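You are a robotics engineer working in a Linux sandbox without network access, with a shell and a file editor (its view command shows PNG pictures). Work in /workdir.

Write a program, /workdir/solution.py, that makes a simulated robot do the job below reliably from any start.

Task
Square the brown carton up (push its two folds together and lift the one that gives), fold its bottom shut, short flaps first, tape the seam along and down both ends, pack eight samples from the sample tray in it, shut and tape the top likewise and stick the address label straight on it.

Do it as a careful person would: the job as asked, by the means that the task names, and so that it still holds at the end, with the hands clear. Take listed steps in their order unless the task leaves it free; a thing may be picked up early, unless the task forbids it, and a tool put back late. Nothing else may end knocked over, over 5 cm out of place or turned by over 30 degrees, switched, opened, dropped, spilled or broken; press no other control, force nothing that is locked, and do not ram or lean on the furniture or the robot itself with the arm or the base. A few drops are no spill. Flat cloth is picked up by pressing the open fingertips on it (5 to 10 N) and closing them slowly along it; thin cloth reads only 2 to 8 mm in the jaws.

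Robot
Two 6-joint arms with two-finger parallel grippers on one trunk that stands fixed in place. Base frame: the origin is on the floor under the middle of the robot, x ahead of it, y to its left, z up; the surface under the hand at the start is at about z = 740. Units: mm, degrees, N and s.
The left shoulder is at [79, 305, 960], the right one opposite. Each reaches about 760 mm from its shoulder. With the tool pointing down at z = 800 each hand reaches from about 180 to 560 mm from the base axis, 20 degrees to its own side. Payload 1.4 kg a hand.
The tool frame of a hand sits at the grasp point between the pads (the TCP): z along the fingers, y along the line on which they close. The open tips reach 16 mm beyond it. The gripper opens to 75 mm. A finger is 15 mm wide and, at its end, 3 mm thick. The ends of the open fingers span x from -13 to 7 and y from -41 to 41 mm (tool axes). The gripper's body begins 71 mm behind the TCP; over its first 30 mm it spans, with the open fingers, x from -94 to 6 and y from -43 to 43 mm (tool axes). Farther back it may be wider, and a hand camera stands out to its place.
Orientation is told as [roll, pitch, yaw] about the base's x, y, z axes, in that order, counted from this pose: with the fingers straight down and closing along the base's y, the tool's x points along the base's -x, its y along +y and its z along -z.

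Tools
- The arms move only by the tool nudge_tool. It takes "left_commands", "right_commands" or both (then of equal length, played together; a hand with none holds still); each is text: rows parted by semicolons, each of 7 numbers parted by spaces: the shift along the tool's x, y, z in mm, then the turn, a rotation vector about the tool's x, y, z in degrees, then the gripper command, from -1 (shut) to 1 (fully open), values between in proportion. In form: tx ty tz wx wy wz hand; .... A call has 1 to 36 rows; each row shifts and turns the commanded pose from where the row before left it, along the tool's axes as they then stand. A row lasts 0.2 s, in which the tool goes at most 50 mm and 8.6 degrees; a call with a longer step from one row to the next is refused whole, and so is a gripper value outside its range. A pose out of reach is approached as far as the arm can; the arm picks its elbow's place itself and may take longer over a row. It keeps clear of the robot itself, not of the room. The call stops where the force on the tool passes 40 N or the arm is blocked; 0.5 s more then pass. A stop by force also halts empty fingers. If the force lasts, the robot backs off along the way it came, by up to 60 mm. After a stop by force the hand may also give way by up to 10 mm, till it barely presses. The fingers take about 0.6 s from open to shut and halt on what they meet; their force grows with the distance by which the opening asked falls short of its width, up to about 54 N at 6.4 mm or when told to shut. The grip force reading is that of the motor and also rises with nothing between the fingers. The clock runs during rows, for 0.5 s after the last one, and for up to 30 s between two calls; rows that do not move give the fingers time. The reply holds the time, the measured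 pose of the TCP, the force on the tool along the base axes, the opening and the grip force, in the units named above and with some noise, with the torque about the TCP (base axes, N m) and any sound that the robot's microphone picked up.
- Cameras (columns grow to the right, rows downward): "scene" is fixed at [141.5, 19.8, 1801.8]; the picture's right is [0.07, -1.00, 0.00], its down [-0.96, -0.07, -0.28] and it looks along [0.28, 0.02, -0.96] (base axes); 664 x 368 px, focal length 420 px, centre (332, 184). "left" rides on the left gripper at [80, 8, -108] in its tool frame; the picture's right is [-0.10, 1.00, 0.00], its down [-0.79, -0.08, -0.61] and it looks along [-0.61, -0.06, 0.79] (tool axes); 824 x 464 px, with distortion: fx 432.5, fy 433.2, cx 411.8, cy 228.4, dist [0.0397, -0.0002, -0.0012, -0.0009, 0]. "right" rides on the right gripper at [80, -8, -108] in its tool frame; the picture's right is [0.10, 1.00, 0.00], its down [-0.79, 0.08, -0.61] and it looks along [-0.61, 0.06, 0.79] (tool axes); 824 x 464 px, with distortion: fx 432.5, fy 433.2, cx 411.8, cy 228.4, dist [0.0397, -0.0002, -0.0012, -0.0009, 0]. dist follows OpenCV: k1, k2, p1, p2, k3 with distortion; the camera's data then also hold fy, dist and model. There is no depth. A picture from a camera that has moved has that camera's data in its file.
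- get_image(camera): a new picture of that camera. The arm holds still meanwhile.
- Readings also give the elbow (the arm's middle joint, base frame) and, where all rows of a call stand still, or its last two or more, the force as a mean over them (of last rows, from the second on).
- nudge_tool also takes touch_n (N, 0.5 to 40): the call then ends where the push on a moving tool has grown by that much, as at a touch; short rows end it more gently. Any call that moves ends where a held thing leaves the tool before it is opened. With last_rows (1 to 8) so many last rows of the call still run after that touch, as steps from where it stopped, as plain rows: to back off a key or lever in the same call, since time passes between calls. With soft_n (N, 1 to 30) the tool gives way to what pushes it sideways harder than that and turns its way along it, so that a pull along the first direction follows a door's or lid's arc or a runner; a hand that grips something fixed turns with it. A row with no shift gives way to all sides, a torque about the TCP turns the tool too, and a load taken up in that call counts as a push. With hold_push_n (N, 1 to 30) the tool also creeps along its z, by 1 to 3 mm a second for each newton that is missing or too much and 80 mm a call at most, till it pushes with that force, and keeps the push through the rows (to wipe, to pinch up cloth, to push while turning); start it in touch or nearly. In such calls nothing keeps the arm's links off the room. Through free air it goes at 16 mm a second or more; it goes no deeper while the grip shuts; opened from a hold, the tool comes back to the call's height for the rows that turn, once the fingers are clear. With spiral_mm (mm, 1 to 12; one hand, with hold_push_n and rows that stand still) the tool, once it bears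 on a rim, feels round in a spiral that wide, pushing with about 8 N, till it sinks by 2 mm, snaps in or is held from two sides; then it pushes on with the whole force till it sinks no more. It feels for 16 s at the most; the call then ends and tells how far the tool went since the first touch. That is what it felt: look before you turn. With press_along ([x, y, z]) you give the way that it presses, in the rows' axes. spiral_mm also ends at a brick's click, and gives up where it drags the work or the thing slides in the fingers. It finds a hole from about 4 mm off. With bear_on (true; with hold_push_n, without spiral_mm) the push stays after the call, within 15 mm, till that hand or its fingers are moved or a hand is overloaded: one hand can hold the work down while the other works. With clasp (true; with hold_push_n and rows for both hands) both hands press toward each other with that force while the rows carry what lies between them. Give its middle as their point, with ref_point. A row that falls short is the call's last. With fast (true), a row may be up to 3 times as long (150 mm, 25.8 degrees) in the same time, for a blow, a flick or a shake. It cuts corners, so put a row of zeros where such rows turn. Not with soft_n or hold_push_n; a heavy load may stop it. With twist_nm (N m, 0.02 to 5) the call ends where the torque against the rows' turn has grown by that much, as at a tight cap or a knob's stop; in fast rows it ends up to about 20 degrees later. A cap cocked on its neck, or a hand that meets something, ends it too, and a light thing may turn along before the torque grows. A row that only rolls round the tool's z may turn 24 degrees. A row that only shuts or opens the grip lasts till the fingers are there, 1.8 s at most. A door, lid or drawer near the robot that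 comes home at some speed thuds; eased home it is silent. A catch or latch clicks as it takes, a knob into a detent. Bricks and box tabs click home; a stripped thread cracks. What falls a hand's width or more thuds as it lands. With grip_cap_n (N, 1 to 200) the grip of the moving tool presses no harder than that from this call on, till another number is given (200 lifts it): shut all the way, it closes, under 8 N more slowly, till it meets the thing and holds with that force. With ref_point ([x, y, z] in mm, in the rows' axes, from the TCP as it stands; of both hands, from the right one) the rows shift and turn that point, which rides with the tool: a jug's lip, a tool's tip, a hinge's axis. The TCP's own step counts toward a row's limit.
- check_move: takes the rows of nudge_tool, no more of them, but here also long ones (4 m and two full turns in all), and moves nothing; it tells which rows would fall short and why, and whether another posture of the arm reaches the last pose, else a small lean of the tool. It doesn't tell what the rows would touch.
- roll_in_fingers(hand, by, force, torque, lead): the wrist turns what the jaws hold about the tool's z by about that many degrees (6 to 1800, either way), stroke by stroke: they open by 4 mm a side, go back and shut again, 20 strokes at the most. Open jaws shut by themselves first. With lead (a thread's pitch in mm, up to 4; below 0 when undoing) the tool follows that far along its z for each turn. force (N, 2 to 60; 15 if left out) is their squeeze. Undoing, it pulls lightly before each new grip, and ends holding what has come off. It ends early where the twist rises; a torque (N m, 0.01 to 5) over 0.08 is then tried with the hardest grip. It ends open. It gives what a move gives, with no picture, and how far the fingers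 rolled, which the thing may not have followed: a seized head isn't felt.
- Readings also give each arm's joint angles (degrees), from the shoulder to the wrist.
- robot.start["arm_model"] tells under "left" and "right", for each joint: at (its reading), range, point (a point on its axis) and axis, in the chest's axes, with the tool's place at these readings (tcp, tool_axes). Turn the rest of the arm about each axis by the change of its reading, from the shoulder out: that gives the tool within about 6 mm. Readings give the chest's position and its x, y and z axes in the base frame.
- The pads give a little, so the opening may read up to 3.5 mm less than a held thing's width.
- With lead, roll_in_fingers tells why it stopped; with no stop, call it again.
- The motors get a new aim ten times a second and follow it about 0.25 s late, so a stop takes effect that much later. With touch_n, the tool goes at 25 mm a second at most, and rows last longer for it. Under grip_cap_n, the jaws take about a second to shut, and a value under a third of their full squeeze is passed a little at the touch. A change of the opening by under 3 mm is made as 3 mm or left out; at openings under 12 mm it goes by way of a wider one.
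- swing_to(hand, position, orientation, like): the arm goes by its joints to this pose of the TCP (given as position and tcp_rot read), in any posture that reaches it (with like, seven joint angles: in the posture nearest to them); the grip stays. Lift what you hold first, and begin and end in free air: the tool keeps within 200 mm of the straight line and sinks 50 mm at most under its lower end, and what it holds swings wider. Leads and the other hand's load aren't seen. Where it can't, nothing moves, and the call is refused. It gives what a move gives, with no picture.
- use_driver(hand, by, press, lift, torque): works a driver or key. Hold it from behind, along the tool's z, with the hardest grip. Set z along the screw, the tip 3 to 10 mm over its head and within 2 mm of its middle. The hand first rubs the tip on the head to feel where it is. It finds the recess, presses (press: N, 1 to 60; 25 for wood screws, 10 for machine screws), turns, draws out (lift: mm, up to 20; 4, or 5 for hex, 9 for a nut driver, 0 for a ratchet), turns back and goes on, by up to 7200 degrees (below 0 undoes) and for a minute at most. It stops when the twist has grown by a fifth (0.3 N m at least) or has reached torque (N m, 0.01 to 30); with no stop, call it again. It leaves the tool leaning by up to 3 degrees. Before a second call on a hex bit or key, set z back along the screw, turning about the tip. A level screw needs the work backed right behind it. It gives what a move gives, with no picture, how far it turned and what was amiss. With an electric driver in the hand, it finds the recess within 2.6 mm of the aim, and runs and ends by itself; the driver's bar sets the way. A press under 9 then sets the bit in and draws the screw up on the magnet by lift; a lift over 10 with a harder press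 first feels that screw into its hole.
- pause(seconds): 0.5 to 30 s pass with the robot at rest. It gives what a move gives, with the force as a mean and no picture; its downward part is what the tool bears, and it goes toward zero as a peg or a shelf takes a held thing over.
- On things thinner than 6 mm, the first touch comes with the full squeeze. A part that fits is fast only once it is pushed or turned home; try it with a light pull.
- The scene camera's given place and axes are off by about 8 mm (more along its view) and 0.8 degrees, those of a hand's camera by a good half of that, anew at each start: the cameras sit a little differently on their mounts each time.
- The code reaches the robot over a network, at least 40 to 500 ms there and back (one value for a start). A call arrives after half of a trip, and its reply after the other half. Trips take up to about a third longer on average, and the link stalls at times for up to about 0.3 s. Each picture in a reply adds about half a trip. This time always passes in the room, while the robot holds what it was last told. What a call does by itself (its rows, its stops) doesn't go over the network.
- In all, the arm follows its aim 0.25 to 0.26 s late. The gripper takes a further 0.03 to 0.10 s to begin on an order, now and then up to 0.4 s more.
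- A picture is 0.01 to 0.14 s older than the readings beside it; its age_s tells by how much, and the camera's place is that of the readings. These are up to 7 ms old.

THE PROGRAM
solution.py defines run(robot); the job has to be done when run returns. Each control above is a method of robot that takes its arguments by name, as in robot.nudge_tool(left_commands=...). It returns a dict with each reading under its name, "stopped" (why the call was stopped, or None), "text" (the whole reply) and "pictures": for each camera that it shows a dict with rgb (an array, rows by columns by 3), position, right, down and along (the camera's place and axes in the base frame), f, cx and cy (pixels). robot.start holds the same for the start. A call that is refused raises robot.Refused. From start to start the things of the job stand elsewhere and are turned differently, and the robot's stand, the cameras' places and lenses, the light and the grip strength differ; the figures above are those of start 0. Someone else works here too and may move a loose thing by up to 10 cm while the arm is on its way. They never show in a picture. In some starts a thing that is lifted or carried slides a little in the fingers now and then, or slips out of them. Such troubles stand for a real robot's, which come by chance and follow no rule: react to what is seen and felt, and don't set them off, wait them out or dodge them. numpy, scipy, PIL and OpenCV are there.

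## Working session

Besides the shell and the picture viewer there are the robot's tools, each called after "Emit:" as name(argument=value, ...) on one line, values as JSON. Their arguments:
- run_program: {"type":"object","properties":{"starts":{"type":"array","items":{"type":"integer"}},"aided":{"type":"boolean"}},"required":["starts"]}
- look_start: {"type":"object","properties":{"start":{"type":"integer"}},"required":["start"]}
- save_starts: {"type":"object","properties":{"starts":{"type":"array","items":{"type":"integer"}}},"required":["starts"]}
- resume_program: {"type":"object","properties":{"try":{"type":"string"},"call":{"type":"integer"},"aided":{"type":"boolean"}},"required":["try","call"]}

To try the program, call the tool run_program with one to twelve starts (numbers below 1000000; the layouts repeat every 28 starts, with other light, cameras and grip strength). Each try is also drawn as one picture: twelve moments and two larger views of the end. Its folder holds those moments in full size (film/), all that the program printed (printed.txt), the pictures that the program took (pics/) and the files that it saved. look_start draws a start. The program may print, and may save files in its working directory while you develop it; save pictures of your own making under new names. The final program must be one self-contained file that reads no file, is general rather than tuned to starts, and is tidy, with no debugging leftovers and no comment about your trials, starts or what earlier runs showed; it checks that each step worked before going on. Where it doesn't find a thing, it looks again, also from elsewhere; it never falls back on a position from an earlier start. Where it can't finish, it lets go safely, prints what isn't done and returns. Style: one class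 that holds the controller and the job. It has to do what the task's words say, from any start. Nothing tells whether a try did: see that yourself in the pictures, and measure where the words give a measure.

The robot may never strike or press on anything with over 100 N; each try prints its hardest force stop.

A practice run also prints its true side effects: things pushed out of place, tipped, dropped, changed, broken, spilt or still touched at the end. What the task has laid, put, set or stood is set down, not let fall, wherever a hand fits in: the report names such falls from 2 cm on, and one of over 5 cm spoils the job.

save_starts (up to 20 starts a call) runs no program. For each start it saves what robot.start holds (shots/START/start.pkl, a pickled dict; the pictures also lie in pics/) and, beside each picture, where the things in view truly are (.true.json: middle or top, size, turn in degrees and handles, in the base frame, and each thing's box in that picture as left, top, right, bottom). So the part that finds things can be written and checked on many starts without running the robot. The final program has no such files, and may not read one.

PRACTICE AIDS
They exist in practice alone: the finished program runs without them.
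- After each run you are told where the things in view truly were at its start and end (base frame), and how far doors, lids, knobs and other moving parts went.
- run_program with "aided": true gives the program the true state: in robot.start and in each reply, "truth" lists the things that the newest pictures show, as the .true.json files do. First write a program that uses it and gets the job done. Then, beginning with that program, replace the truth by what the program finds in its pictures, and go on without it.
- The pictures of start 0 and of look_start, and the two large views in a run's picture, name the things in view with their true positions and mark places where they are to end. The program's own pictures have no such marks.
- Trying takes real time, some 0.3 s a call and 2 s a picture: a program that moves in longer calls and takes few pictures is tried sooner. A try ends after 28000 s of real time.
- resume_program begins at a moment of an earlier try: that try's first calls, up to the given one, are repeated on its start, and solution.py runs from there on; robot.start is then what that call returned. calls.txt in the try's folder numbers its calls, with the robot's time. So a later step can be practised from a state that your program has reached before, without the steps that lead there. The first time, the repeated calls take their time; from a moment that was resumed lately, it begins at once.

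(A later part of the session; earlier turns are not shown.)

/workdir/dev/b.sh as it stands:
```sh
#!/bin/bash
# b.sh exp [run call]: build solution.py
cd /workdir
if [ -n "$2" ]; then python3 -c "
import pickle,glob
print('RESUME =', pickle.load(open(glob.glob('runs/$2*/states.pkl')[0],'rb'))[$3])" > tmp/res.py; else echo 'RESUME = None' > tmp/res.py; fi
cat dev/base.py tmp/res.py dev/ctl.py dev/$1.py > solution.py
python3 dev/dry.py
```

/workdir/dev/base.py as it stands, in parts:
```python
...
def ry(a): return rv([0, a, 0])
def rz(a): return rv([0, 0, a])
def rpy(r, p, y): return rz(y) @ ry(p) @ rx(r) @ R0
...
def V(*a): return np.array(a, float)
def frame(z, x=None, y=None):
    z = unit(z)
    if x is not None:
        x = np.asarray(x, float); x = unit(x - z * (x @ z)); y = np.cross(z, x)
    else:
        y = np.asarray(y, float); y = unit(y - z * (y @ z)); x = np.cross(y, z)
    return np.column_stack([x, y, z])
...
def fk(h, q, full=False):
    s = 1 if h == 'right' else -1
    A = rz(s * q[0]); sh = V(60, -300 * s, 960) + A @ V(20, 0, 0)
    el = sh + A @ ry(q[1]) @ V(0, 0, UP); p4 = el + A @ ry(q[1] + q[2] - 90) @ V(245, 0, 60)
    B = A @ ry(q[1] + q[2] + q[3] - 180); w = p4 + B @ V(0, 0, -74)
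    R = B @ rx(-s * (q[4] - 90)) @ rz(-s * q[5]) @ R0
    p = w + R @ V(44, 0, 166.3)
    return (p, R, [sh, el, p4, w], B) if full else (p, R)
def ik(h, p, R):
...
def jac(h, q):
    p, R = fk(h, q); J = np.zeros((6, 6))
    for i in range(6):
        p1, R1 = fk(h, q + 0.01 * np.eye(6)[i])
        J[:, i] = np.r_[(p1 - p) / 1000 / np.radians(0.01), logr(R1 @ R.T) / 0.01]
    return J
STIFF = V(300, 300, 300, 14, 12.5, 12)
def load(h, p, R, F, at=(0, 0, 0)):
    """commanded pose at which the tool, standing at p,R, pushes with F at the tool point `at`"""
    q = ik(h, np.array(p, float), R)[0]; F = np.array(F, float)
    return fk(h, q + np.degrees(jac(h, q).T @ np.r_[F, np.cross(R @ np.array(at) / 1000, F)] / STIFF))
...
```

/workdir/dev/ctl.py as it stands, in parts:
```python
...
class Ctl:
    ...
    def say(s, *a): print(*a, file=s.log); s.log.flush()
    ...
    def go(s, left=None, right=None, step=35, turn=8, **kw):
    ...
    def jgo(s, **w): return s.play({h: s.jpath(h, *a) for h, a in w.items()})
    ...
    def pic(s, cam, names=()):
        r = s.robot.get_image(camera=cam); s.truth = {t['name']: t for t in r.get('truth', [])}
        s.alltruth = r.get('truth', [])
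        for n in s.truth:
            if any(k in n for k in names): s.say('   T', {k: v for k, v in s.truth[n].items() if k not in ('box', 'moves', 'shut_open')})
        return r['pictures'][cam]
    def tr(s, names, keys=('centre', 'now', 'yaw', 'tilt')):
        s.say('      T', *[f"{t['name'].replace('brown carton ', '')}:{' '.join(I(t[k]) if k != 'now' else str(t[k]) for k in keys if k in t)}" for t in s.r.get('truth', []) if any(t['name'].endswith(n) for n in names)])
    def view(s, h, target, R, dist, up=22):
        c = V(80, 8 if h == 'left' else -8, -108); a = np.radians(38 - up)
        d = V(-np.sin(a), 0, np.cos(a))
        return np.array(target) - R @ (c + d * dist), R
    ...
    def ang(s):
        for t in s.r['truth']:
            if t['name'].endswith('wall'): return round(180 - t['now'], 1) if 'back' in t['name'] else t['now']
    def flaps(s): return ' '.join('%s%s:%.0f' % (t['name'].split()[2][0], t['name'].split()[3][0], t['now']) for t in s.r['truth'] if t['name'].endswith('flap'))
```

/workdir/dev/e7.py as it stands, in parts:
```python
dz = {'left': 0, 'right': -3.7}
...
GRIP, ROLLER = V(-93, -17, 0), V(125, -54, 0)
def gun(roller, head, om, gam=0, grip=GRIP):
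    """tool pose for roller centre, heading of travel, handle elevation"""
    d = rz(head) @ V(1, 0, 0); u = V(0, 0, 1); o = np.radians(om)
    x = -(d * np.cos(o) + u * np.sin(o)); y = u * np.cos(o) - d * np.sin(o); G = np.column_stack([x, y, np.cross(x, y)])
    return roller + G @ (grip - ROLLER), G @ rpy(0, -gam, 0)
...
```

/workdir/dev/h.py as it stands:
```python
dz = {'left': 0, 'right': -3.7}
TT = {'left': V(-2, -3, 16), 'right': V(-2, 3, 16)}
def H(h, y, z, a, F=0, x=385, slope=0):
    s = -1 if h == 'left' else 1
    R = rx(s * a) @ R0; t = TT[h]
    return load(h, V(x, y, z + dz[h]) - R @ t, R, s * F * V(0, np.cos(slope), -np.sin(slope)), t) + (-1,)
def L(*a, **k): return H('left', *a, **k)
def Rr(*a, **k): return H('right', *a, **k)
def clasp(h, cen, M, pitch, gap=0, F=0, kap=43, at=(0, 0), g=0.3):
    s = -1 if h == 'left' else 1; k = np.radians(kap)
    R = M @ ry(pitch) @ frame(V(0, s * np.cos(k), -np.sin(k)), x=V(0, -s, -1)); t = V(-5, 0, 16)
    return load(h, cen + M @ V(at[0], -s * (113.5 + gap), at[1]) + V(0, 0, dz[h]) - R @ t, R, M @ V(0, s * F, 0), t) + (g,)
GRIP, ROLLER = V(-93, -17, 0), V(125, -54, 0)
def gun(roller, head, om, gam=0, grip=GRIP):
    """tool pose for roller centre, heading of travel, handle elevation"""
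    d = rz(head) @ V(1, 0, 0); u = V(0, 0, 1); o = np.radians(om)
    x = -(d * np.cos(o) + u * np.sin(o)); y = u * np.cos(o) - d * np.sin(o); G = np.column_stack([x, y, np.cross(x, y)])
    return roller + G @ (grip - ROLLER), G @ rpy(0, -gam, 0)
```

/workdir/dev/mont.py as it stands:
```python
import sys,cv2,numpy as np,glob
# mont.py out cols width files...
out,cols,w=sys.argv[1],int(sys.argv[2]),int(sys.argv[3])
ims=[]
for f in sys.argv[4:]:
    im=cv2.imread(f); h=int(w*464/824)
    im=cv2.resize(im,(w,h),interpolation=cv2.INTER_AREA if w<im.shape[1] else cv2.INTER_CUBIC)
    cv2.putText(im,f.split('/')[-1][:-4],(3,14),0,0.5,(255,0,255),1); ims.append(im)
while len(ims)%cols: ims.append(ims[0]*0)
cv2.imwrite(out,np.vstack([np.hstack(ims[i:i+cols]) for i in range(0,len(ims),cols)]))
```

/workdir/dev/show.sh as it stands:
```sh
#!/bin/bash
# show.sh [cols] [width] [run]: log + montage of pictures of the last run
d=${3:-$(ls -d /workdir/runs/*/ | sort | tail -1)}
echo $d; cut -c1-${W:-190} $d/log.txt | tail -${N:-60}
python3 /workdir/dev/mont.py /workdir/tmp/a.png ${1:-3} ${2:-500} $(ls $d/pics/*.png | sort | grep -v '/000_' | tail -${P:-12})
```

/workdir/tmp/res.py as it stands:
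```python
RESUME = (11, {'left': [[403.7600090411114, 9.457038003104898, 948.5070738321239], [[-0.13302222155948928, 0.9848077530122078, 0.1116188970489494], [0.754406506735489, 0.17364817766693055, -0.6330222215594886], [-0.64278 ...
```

Emit:
resume_program(try="027_start25", call=11, aided=true)

```text
start 25: the program crashed; ended at 30 s after 7 calls; force stops 0; side effects: fs gun is still touched; picture: runs/028_start25/film.png
truly, at the start (base frame, mm): brown carton middle [400.0, -1.0, 742.0], turned -90.0 degrees; sample middle [501.0, 221.0, 768.0], turned 72.0 degrees; brown carton inside top [350.0, -1.0, 818.0], turned -90.0 degrees; sample middle [457.0, 327.0, 768.0], turned 68.0 degrees; sample middle [383.0, 354.0, 768.0], turned 82.0 degrees; sample middle [575.0, 195.0, 768.0], turned 58.0 degrees; sample middle [355.0, 275.0, 768.0], turned 75.0 degrees; sample middle [428.0, 248.0, 768.0], turned 61.0 degrees; sample middle [530.0, 300.0, 768.0], turned 79.0 degrees; sample middle [603.0, 274.0, 768.0], turned 65.0 degrees; address label middle [435.0, -514.0, 820.0], turned -90.0 degrees; brown carton front bottom flap middle [306.0, -1.0, 742.0], turned to 0.0 degrees (shut 90.0, open 0.0); brown carton left bottom flap middle [310.0, 34.0, 748.0], turned to 0.0 degrees (shut 90.0, open 0.0); brown carton back bottom flap middle [306.0, -151.0, 751.0], turned to 0.0 degrees (shut 90.0, open 0.0); brown carton left wall middle [400.0, 34.0, 748.0], turned to 2.0 degrees (shut 90.0, open 0.0); sample tray middle [479.0, 274.0, 746.0], turned 70.0 degrees
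truly, at the end (base frame, mm): sample middle [501.0, 221.0, 768.0], turned 72.0 degrees; brown carton inside top [350.0, -1.0, 819.0], turned -90.0 degrees; sample middle [457.0, 327.0, 768.0], turned 68.0 degrees; sample middle [383.0, 354.0, 768.0], turned 82.0 degrees; sample middle [575.0, 195.0, 768.0], turned 58.0 degrees; sample middle [355.0, 275.0, 768.0], turned 75.0 degrees; sample middle [428.0, 248.0, 768.0], turned 61.0 degrees; sample middle [530.0, 300.0, 768.0], turned 79.0 degrees; sample middle [603.0, 274.0, 768.0], turned 65.0 degrees; address label middle [435.0, -514.0, 820.0], turned -90.0 degrees; red tape gun middle [441.0, -101.0, 910.0], turned -7.0 degrees; brown carton left wall middle [400.0, 34.0, 748.0], turned to 2.0 degrees (shut 90.0, open 0.0); brown carton left top flap middle [490.0, 34.0, 748.0], turned to 0.0 degrees (shut 90.0, open 0.0); brown carton left bottom flap middle [310.0, 34.0, 748.0], turned to 0.0 degrees (shut 90.0, open 0.0); brown carton front bottom flap middle [306.0, -1.0, 742.0], turned to 0.0 degrees (shut 90.0, open 0.0); brown carton back wall middle [400.0, -151.0, 751.0], turned to 178.0 degrees (shut 90.0, open 0.0)
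truly, parts that move: brown carton front bottom flap turns from 90 (shut) to 0 (open) degrees: 0 at the start, 0 to 0 on the way, 0 at the end; brown carton left bottom flap turns from 90 (shut) to 0 (open) degrees: 0 at the start, 0 to 0 on the way, 0 at the end; brown carton back bottom flap turns from 90 (shut) to 0 (open) degrees: 0 at the start, 0 to 0 on the way, 0 at the end; brown carton left wall turns from 90 (shut) to 0 (open) degrees: 2 at the start, 2 to 2 on the way, 2 at the end; brown carton back wall turns from 90 (shut) to 0 (open) degrees: 178 at the start, 178 to 178 on the way, 178 at the end; brown carton back top flap turns from 90 (shut) to 0 (open) degrees: 0 at the start, 0 to 0 on the way, 0 at the end; brown carton left top flap turns from 90 (shut) to 0 (open) degrees: 0 at the start, 0 to 0 on the way, 0 at the end; brown carton front top flap turns from 90 (shut) to 0 (open) degrees: 0 at the start, 0 to 0 on the way, 0 at the end
Traceback (most recent call last):
  File "solution.py", line 184, in run
    c.go(right=G(100, 760, 60), step=5); c.pic('left'); st()
    ~~~~^^^^^^^^^^^^^^^^^^^^^^^^^^^^^^^
  File "solution.py", line 134, in go
    return s.play(paths, **kw)
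           ~~~~~~^^^^^^^^^^^^^
  File "solution.py", line 92, in play
    if m < -0.5: raise RuntimeError(f'UNREACH {h} {i}/{len(v)} {p} {torpy(R)} {q} {m:.1f}')
                 ^^^^^^^^^^^^^^^^^^^^^^^^^^^^^^^^^^^^^^^^^^^^^^^^^^^^^^^^^^^^^^^^^^^^^^^^^^
RuntimeError: UNREACH right 3/10 [354.5 -89.5 967.3] [ 59.4  54.5 -44.1] [  9.    6.8 149.4 -32.2  32.  118.7] -0.7
```

```bash
cd /workdir && N=40 W=400 dev/show.sh 2 760
```

```text
/workdir/runs/028_start25/
#13 r 422,-101,982 53,56,-50 e -2,-2,-10 -1,4,-1 F -3,0,-3 w22 
      T brown carton:400,-1,742 -90 0 red tape gun:478,-110,914 -12 88 423,-99,991
#15 r 424,-100,973 61,53,-42 e 0,-1,5 0,-2,0 F 0,-1,3 w22 
      T brown carton:400,-1,742 -90 0 red tape gun:487,-105,911 -6 90 425,-98,982
#17 r 375,-94,971 63,52,-41 e 1,-1,4 -1,-3,1 F 3,0,0 w22 
      T brown carton:400,-1,742 -90 0 red tape gun:441,-101,910 -7 90 376,-93,979
```

View /workdir/tmp/a.png

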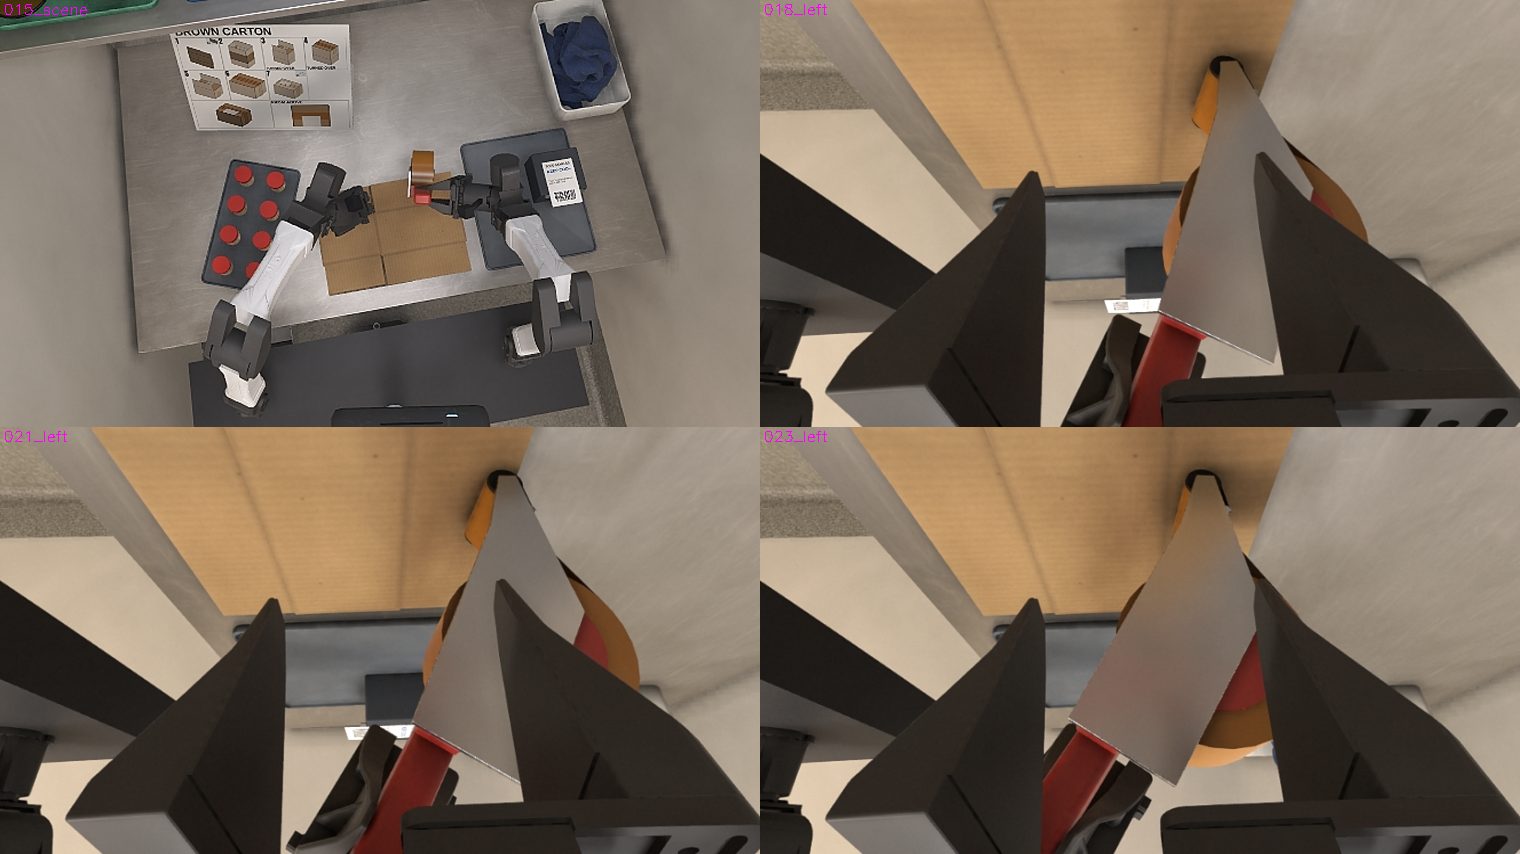

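```bash
cd /workdir && cat >> dev/h.py <<'EOF'
ROLLER = V(140, -50, 0)
def gunl(roller, head, om, gam=20, F=(0, 0, 0), grip=GRIP):
    p, R = gun(roller, head, om, gam, grip); T = rpy(0, -gam, 0).T
    q = ik('right', p, R)[0]; W = sum(np.r_[f, np.cross(R @ T @ (a - grip) / 1000, f)] for f, a in ((V(*F), ROLLER), (V(0, 0, 4.6), V(10, 0, -6))))
    return fk('right', q + np.degrees(jac('right', q).T @ W / STIFF))
EOF
(cat dev/h.py; cat <<'EOF'
def run(robot):
    c = Ctl(robot); hd = 180
    def st(): c.tr(['gun', 'carton'], ('centre', 'yaw', 'tilt', 'handles'))
    def G(s, z, om, F=0): return gunl(V(480, -105, 756 + z) + s * rz(hd)[:, 0], hd, om, 20, (0, 0, -F))
    for om in (60, 90, 115, 30):
        c.quiet = True; c.go(right=G(0, 15, om)); c.quiet = False
        c.go(right=G(0, -3, om, 16), step=4); st(); c.robot.pause(seconds=2)
        c.go(right=G(50, -3, om, 14), step=5); c.pic('left'); st()
        c.go(right=G(50, 25, om), step=5); c.pic('left'); st()
EOF
) > dev/e7.py; dev/b.sh e7 028 14
```

```text
DRY FAIL RuntimeError('UNREACH right 3/4 [ 561.  -106.5  974.6] [ -59.7   59.9 -145.6] [  2.4  80.   13.9 105.   15.5  96.9] -17.0') [186]
```

```bash
cd /workdir && sed -i 's/V(480, -105, 756 + z)/V(min(490, 490 - 2.2 * (om - 60)), -105, 756 + z)/; s/(60, 90, 115, 30)/(60, 90, 112, 40)/' dev/e7.py; dev/b.sh e7 028 14
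```

```text
DRY FAIL RuntimeError('UNREACH right 8/10 [ 284.  -108.1  902.5] [ 57.9  51.7 -41.3] [  6.3  13.7 164.2 -44.3  28.4 106.2] -1.2') [188]
```

```bash
cd /workdir && sed -i 's/min(490,/min(510,/' dev/e7.py; dev/b.sh e7 028 14
```

```text
dry ok
```

Emit:
resume_program(try="028_start25", call=14, aided=true)

```text
start 25: the program ran to its end; ended at 86 s after 28 calls; force stops 0; side effects: fs gun is still touched; picture: runs/029_start25/film.png
truly, at the start (base frame, mm): brown carton middle [400.0, -1.0, 742.0], turned -90.0 degrees; sample middle [501.0, 221.0, 768.0], turned 72.0 degrees; brown carton inside top [350.0, -1.0, 818.0], turned -90.0 degrees; sample middle [457.0, 327.0, 768.0], turned 68.0 degrees; sample middle [383.0, 354.0, 768.0], turned 82.0 degrees; sample middle [575.0, 195.0, 768.0], turned 58.0 degrees; sample middle [355.0, 275.0, 768.0], turned 75.0 degrees; sample middle [428.0, 248.0, 768.0], turned 61.0 degrees; sample middle [530.0, 300.0, 768.0], turned 79.0 degrees; sample middle [603.0, 274.0, 768.0], turned 65.0 degrees; address label middle [435.0, -514.0, 820.0], turned -90.0 degrees; brown carton front bottom flap middle [306.0, -1.0, 742.0], turned to 0.0 degrees (shut 90.0, open 0.0); brown carton left bottom flap middle [310.0, 34.0, 748.0], turned to 0.0 degrees (shut 90.0, open 0.0); brown carton back bottom flap middle [306.0, -151.0, 751.0], turned to 0.0 degrees (shut 90.0, open 0.0); brown carton left wall middle [400.0, 34.0, 748.0], turned to 2.0 degrees (shut 90.0, open 0.0); sample tray middle [479.0, 274.0, 746.0], turned 70.0 degrees
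truly, at the end (base frame, mm): brown carton middle [400.0, -1.0, 742.0], turned -90.0 degrees; sample middle [501.0, 221.0, 768.0], turned 72.0 degrees; brown carton inside top [350.0, -1.0, 818.0], turned -90.0 degrees; sample middle [457.0, 327.0, 768.0], turned 68.0 degrees; sample middle [383.0, 354.0, 768.0], turned 82.0 degrees; sample middle [575.0, 195.0, 768.0], turned 58.0 degrees; sample middle [355.0, 275.0, 768.0], turned 75.0 degrees; sample middle [428.0, 248.0, 768.0], turned 61.0 degrees; sample middle [530.0, 300.0, 768.0], turned 79.0 degrees; sample middle [603.0, 274.0, 768.0], turned 65.0 degrees; address label middle [435.0, -514.0, 820.0], turned -90.0 degrees; red tape gun middle [384.0, -105.0, 916.0], turned 1.0 degrees; brown carton left wall middle [400.0, 34.0, 748.0], turned to 2.0 degrees (shut 90.0, open 0.0); brown carton left top flap middle [490.0, 34.0, 748.0], turned to 0.0 degrees (shut 90.0, open 0.0); brown carton left bottom flap middle [310.0, 34.0, 748.0], turned to 0.0 degrees (shut 90.0, open 0.0); brown carton back bottom flap middle [306.0, -151.0, 751.0], turned to 0.5 degrees (shut 90.0, open 0.0)
truly, parts that move: brown carton front bottom flap turns from 90 (shut) to 0 (open) degrees: 0 at the start, 0 to 0 on the way, 0 at the end; brown carton left bottom flap turns from 90 (shut) to 0 (open) degrees: 0 at the start, 0 to 0 on the way, 0 at the end; brown carton back bottom flap turns from 90 (shut) to 0 (open) degrees: 0 at the start, 0 to 0.5 on the way, 0.5 at the end; brown carton left wall turns from 90 (shut) to 0 (open) degrees: 2 at the start, 2 to 2 on the way, 2 at the end; brown carton left top flap turns from 90 (shut) to 0 (open) degrees: 0 at the start, 0 to 0 on the way, 0 at the end; brown carton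 front top flap turns from 90 (shut) to 0 (open) degrees: 0 at the start, 0 to 0 on the way, 0 at the end; brown carton back wall turns from 90 (shut) to 0 (open) degrees: 178 at the start, 178 to 178 on the way, 178 at the end
```

```bash
cd /workdir && N=40 W=400 P=8 dev/show.sh 3 560
```

```text
/workdir/runs/029_start25/
#16 r 400,-106,970 58,55,-37 e -1,3,32 6,-11,5 F -3,0,13 w22 
      T red tape gun:462,-103,912 2 90 400,-105,984
#18 r 353,-106,968 60,53,-36 e 1,2,22 3,-12,4 F 2,-1,8 w22 
      T red tape gun:419,-106,911 -1 89 354,-106,979
#20 r 352,-106,1000 59,55,-37 e 2,-2,-11 -2,4,-2 F 0,1,-4 w22 
      T red tape gun:414,-106,934 0 90 352,-106,1007
#23 r 458,-107,984 -1,69,-91 e -3,3,31 8,3,0 F -2,-1,12 w22 
      T red tape gun:479,-106,906 -167 90 462,-106,999
#25 r 410,-106,988 13,69,-78 e -1,2,27 7,-1,1 F 4,-1,9 w22 
      T red tape gun:438,-105,910 5 90 414,-106,1001
#27 r 407,-106,1015 1,70,-89 e 0,-2,-13 -4,1,-1 F -1,0,-5 w22 
      T red tape gun:428,-106,931 -107 90 411,-106,1024
#30 r 494,-107,955 -47,61,-133 e -3,2,30 7,13,-4 F 3,0,11 w22 
      T red tape gun:482,-106,876 -180 90 502,-105,969
#32 r 445,-106,956 -47,62,-133 e -2,2,24 6,11,-3 F 4,-1,9 w22 
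      T red tape gun:434,-105,877 180 90 454,-105,970
#34 r 444,-106,986 -49,61,-135 e -1,-2,-12 -4,-1,1 F 4,-1,-4 w22 
      T red tape gun:432,-106,902 -178 90 452,-105,995
#37 r 349,-106,925 73,40,-26 e 1,2,29 2,-19,5 F -2,0,12 w22 
      T red tape gun:432,-105,891 1 91 348,-106,935
#39 r 305,-107,923 72,38,-28 e 5,1,20 0,-17,4 F 1,0,5 w23 
      T red tape gun:390,-109,889 0 90 304,-108,931
#41 r 303,-106,958 74,38,-26 e 1,-2,-8 -1,5,-2 F -1,0,-3 w22 
      T red tape gun:384,-105,916 1 91 301,-106,964
```

View /workdir/tmp/a.png

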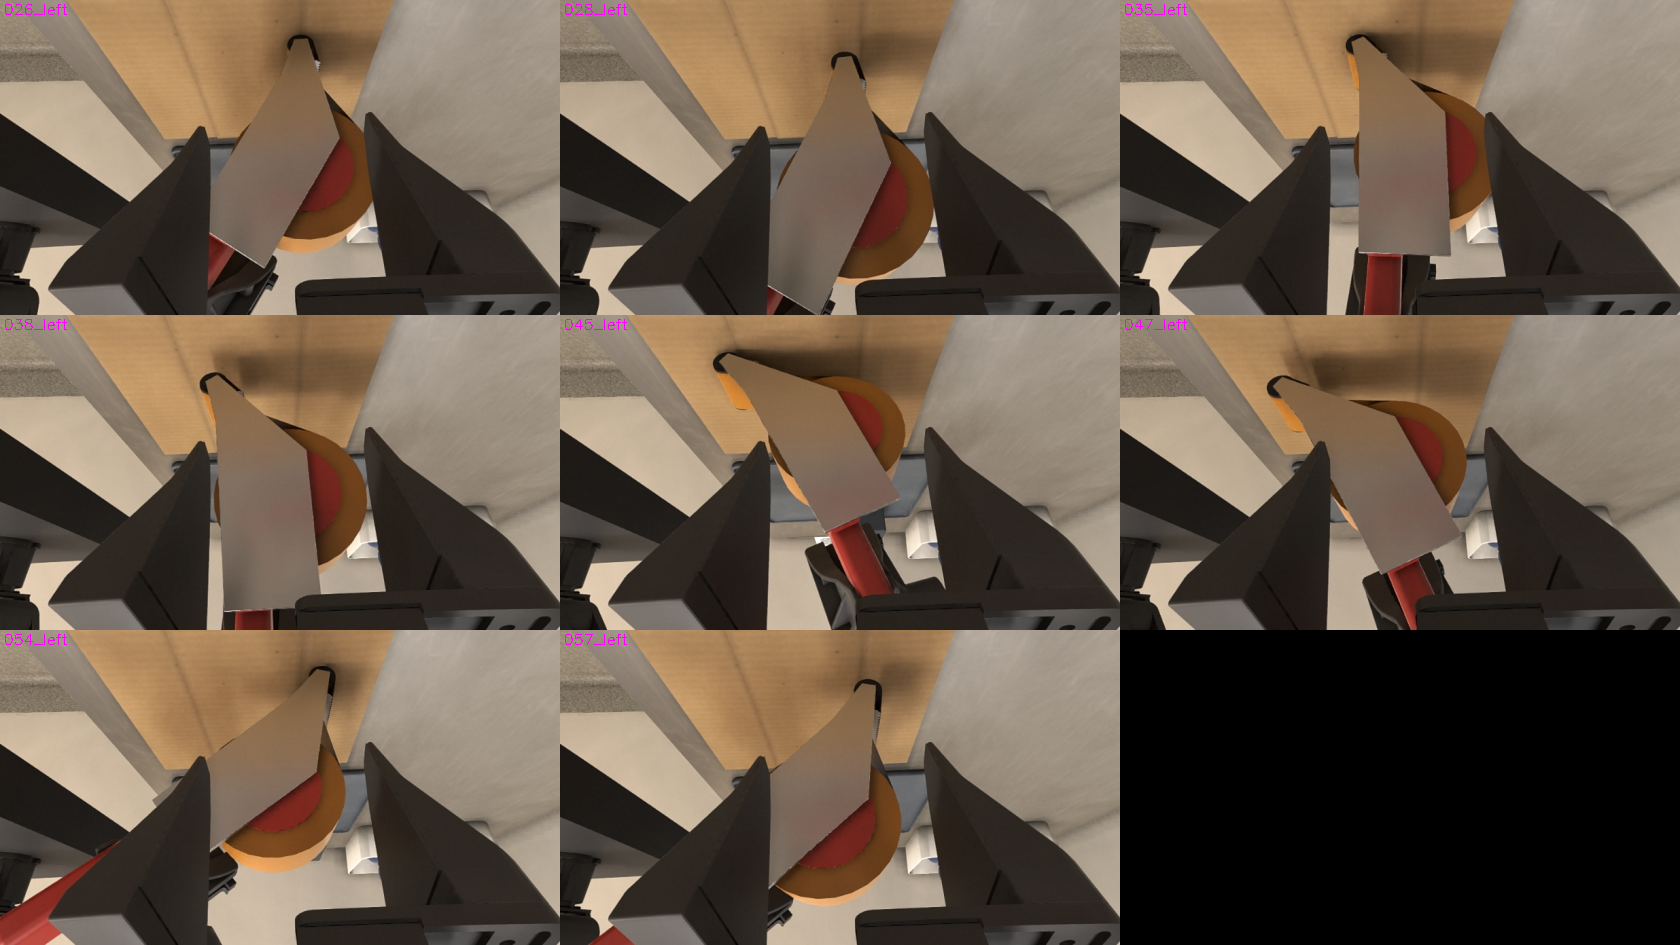

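```bash
cd /workdir; (cat dev/h.py; cat <<'EOF'
def run(robot):
    c = Ctl(robot); hd = 186
    def st(): c.tr(['gun', 'carton'], ('centre', 'yaw', 'tilt', 'handles'))
    def G(s, z, om, F=0): return gunl(V(420, 35, 755 + z) + s * rz(180)[:, 0], hd + s / 8, om, 20, (0, 0, -F))
    c.quiet = True; c.jgo(left=(*c.view('left', (410, 35, 775), rpy(0, -25, -100), 300, 16), 1))
    for om in (75, 100):
        c.quiet = True; c.go(right=G(0, 20, om)); c.quiet = False
        c.go(right=G(0, -3, om, 14), step=4); st(); c.robot.pause(seconds=2)
        c.go(right=G(50, -3, om, 12), step=5); c.pic('left'); st()
        c.go(right=G(50, 25, om), step=5); c.pic('left'); st()
EOF
) > dev/e7.py; dev/b.sh e7 028 14
```

```text
DRY FAIL RuntimeError('UNREACH right 1/5 [ 410.1  -46.3 1004.6] [ 55.1  58.4 -41.2] [ 13.7  15.2 125.8 -13.5  29.5 119.5] -1.5') [187]
```

```bash
cd /workdir && sed -i 's/hd = 186/hd = 196/' dev/e7.py; dev/b.sh e7 028 14
```

```text
dry ok
```

Emit:
resume_program(try="028_start25", call=14, aided=true)

```text
start 25: the program ran to its end; ended at 57 s after 15 calls; force stops 0; side effects: fs gun is still touched; picture: runs/030_start25/film.png
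truly, at the start (base frame, mm): brown carton middle [400.0, -1.0, 742.0], turned -90.0 degrees; sample middle [501.0, 221.0, 768.0], turned 72.0 degrees; brown carton inside top [350.0, -1.0, 818.0], turned -90.0 degrees; sample middle [457.0, 327.0, 768.0], turned 68.0 degrees; sample middle [383.0, 354.0, 768.0], turned 82.0 degrees; sample middle [575.0, 195.0, 768.0], turned 58.0 degrees; sample middle [355.0, 275.0, 768.0], turned 75.0 degrees; sample middle [428.0, 248.0, 768.0], turned 61.0 degrees; sample middle [530.0, 300.0, 768.0], turned 79.0 degrees; sample middle [603.0, 274.0, 768.0], turned 65.0 degrees; address label middle [435.0, -514.0, 820.0], turned -90.0 degrees; brown carton front bottom flap middle [306.0, -1.0, 742.0], turned to 0.0 degrees (shut 90.0, open 0.0); brown carton left bottom flap middle [310.0, 34.0, 748.0], turned to 0.0 degrees (shut 90.0, open 0.0); brown carton back bottom flap middle [306.0, -151.0, 751.0], turned to 0.0 degrees (shut 90.0, open 0.0); brown carton left wall middle [400.0, 34.0, 748.0], turned to 2.0 degrees (shut 90.0, open 0.0); sample tray middle [479.0, 274.0, 746.0], turned 70.0 degrees
truly, at the end (base frame, mm): sample middle [501.0, 221.0, 768.0], turned 72.0 degrees; brown carton inside top [350.0, -1.0, 818.0], turned -90.0 degrees; sample middle [457.0, 327.0, 768.0], turned 68.0 degrees; sample middle [383.0, 354.0, 768.0], turned 82.0 degrees; sample middle [575.0, 195.0, 768.0], turned 58.0 degrees; sample middle [355.0, 275.0, 768.0], turned 75.0 degrees; sample middle [428.0, 248.0, 768.0], turned 61.0 degrees; sample middle [530.0, 300.0, 768.0], turned 79.0 degrees; sample middle [603.0, 274.0, 768.0], turned 65.0 degrees; address label middle [435.0, -514.0, 820.0], turned -90.0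 degrees; red tape gun middle [461.0, 45.0, 896.0], turned -130.0 degrees; brown carton left wall middle [400.0, 34.0, 748.0], turned to 2.0 degrees (shut 90.0, open 0.0); brown carton left bottom flap middle [310.0, 34.0, 748.0], turned to 0.0 degrees (shut 90.0, open 0.0); brown carton left top flap middle [490.0, 34.0, 748.0], turned to 0.0 degrees (shut 90.0, open 0.0); sample tray middle [479.0, 274.0, 746.0], turned 70.0 degrees; brown carton front bottom flap middle [306.0, -1.0, 742.0], turned to 0.0 degrees (shut 90.0, open 0.0)
truly, parts that move: brown carton front bottom flap turns from 90 (shut) to 0 (open) degrees: 0 at the start, 0 to 0 on the way, 0 at the end; brown carton left bottom flap turns from 90 (shut) to 0 (open) degrees: 0 at the start, 0 to 0 on the way, 0 at the end; brown carton back bottom flap turns from 90 (shut) to 0 (open) degrees: 0 at the start, 0 to 0 on the way, 0 at the end; brown carton left wall turns from 90 (shut) to 0 (open) degrees: 2 at the start, 2 to 2 on the way, 2 at the end; brown carton left top flap turns from 90 (shut) to 0 (open) degrees: 0 at the start, 0 to 0 on the way, 0 at the end; brown carton front top flap turns from 90 (shut) to 0 (open) degrees: 0 at the start, 0 to 0 on the way, 0 at the end
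```

```bash
cd /workdir && N=40 W=400 P=4 dev/show.sh 2 600
```

```text
/workdir/runs/030_start25/
#17 r 392,26,986 35,66,-41 e -4,1,28 6,-1,3 F 0,-2,13 w22 
      T red tape gun:430,38,912 17 90 392,27,999
#19 r 348,25,983 44,61,-27 e 2,2,19 6,-5,2 F 2,1,8 w22 
      T red tape gun:395,40,912 18 88 350,24,994
#21 r 343,24,1013 38,65,-33 e 2,0,-15 -4,1,-2 F 0,-1,-5 w22 
      T brown carton:400,-1,742 -90 0 red tape gun:382,36,933 18 89 344,23,1020
#24 r 491,55,975 -23,67,-95 e -5,1,27 4,7,-1 F -1,0,11 w22 
      T brown carton:400,-1,742 -90 0 red tape gun:496,54,893 -153 88 494,57,988
#26 r 453,59,973 -28,67,-97 e 12,-3,20 2,8,-4 F 16,-3,8 w22 
      T brown carton:400,-1,742 -90 0 red tape gun:459,53,890 -152 88 460,57,985
#28 r 452,56,986 -23,63,-92 e 15,-7,-34 -8,-2,-2 F 11,-6,-12 w22 
      T red tape gun:461,45,896 -130 83 459,56,990
```

View /workdir/tmp/a.png

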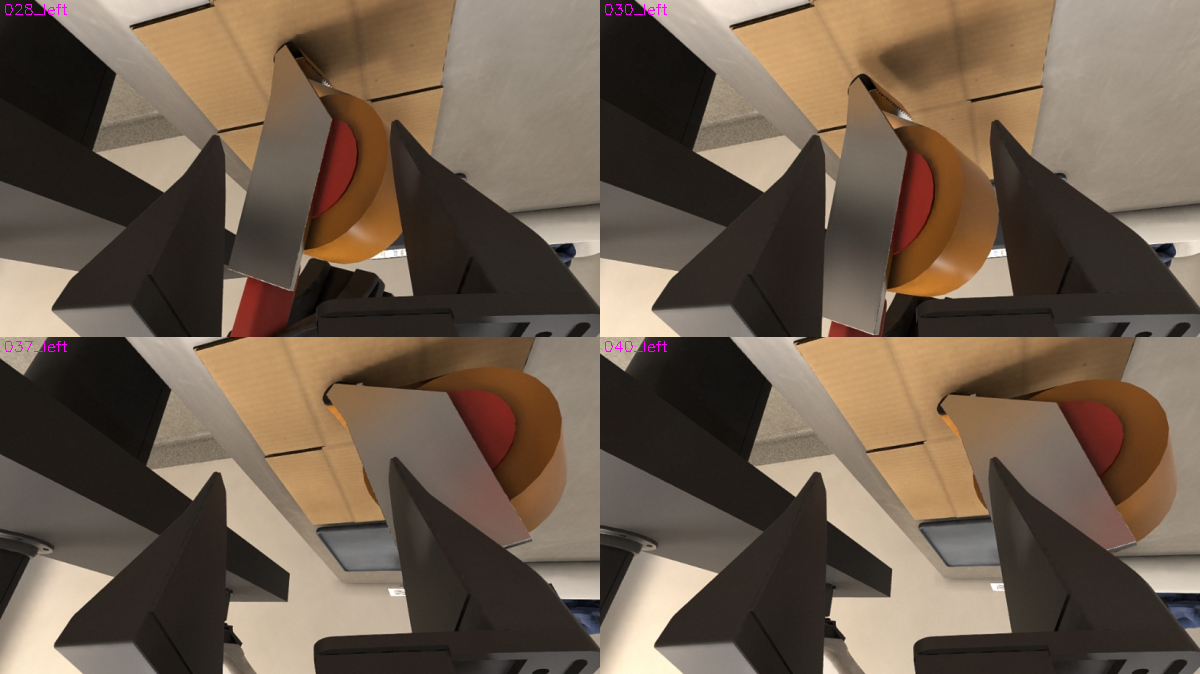

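```bash
cd /workdir; cat > tmp/s.py <<'EOF'
exec(open('dev/base.py').read()); exec(open('dev/h.py').read())
OM=np.arange(0,111,5)
def rng(c,hd,gam,top,s,z,grip):
    ok=[o for o in OM if ik('right',*gun(V(*c,top+z)+rz(hd)[:,0]*s,hd,o,gam,grip))[1]>2]
    return (min(ok),max(ok)) if ok else (999,-999)
PT=((-130,-55),(-127,5),(-100,14),(0,14),(110,14),(130,0),(130,-60))
for c in((400,-60),(440,-60),(480,-60)):
  for gam in(10,20,30):
    g=V(-88+gam*0.5,-17,0); best=None
    for hd in range(160,205,3):
        r={t:[rng(c,hd,gam,t,*p,g) for p in PT] for t in(858,930)}
        sc=min(min(v[0][1]-75,v[1][1]-60,60-v[6][0],v[6][1]-65,min(b-a for a,b in v)) for v in r.values())
        if best is None or sc>best[0]: best=(sc,hd,r)
    print(c,gam,best[:2],*['\n      %d '%t+' '.join('%d..%d'%x for x in v) for t,v in best[2].items()])
EOF
python3 tmp/s.py
```

```text
(400, -60) 10 (np.int64(0), 193) 
      858 10..80 5..75 10..80 25..90 35..100 40..105 0..110 
      930 5..75 0..70 0..70 15..80 25..80 25..85 35..100
(400, -60) 20 (np.int64(0), 190) 
      858 15..80 10..80 10..80 35..95 45..110 50..110 60..110 
      930 10..75 0..70 0..75 25..85 30..95 30..100 45..110
(400, -60) 30 (np.int64(0), 187) 
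      858 20..85 10..80 20..85 35..95 45..110 50..110 60..110 
      930 10..80 5..70 10..75 25..85 30..95 35..100 45..110
(440, -60) 10 (np.int64(0), 187) 
      858 15..80 5..75 10..80 25..100 50..110 55..110 60..110 
      930 5..75 0..70 0..75 15..95 35..110 40..110 50..110
(440, -60) 20 (np.int64(0), 187) 
      858 15..80 10..75 10..80 30..95 45..110 50..110 60..110 
      930 5..75 0..70 0..70 20..85 30..95 35..100 45..110
(440, -60) 30 (np.int64(0), 184) 
      858 15..80 10..75 10..80 35..95 45..110 50..110 60..110 
      930 10..75 0..70 0..70 25..85 30..95 30..100 45..110
(480, -60) 10 (np.int64(-10), 187) 
      858 10..70 5..70 5..75 15..95 40..110 45..110 55..110 
      930 0..65 0..60 0..65 5..85 30..100 35..105 45..110
(480, -60) 20 (np.int64(-5), 184) 
      858 10..75 5..70 10..75 25..95 40..110 45..110 55..110 
      930 5..70 0..65 0..65 15..85 30..100 35..105 45..110
(480, -60) 30 (np.int64(-5), 181) 
      858 15..75 10..70 10..75 30..90 40..110 45..110 55..110 
      930 5..70 0..65 0..70 20..85 30..95 30..100 45..110
```

```bash
cd /workdir
cat >> dev/h.py <<'EOF'
def clasp(h, cen, M, pitch, gap=0, F=0, kap=43, at=(0, 0), g=0.3, half=113.5):
    s = -1 if h == 'left' else 1; k = np.radians(kap)
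    R = M @ ry(pitch) @ frame(V(0, s * np.cos(k), -np.sin(k)), x=V(0, -s, -1)); t = V(-12, 0, 16)
    return load(h, cen + M @ V(at[0], -s * (half + gap), at[1]) + V(0, 0, dz[h]) - R @ t, R, M @ V(0, s * F, 0), t) + (g,)
EOF
(cat dev/h.py; cat <<'EOF'
def run(robot):
    c = Ctl(robot); HS = ('left', 'right')
    def st(): c.say(c.ang(), c.flaps()); c.tr(['inside'], ('top', 'yaw'))
    def turn(c0, y0, c1, y1, half, pit):
        def P(h, cen, yaw, gap, F=0, up=0): return clasp(h, V(*cen, 875 + up), rz(yaw), pit[h], gap, F, half=half, g=0.8)
        c.quiet = True
        c.jgo(**{h: P(h, c0, y0, 50, 0, 30) for h in HS}); c.go(**{h: P(h, c0, y0, 15) for h in HS}); c.quiet = False
        c.go(**{h: P(h, c0, y0, 0, 5) for h in HS}, step=8)
        c.go(**{h: [P(h, V(*c0) + t * (V(*c1) - c0), y0 + t * (y1 - y0), 0, 5) for t in np.linspace(0, 1, 8)] for h in HS}, turn=4)
        c.quiet = True; c.go(**{h: [P(h, c1, y1, 15), P(h, c1, y1, 50, 0, 30)] for h in HS}, step=15); st()
        c.jgo(**{h: clasp(h, V(400, -30, 920), rz(0), -20, 90) for h in HS})
    c.quiet = True; c.go(**{h: [(c.cmd[h][0] + V(-20, 0, 30),), clasp(h, V(400, -30, 950), rz(0), -20, 70)] for h in HS}); c.pic('scene')
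    turn((413, -26), 6, (410, -40), -35, 113.5, {'left': -45, 'right': 10})
    turn((410, -40), 55, (415, -55), 10, 78.5, {'left': 10, 'right': -45})
    c.pic('scene', ['wall', 'bottom flap'])
EOF
) > dev/e7.py; dev/b.sh e7 026 66
```

```text
DRY FAIL RuntimeError('UNREACH left 14/15 [475.5  62.6 879.8] [  57.7  -33.8 -164.7] [  14.1   33.1  102.5   25.    28.1 -119.9] -1.9') [197]
```

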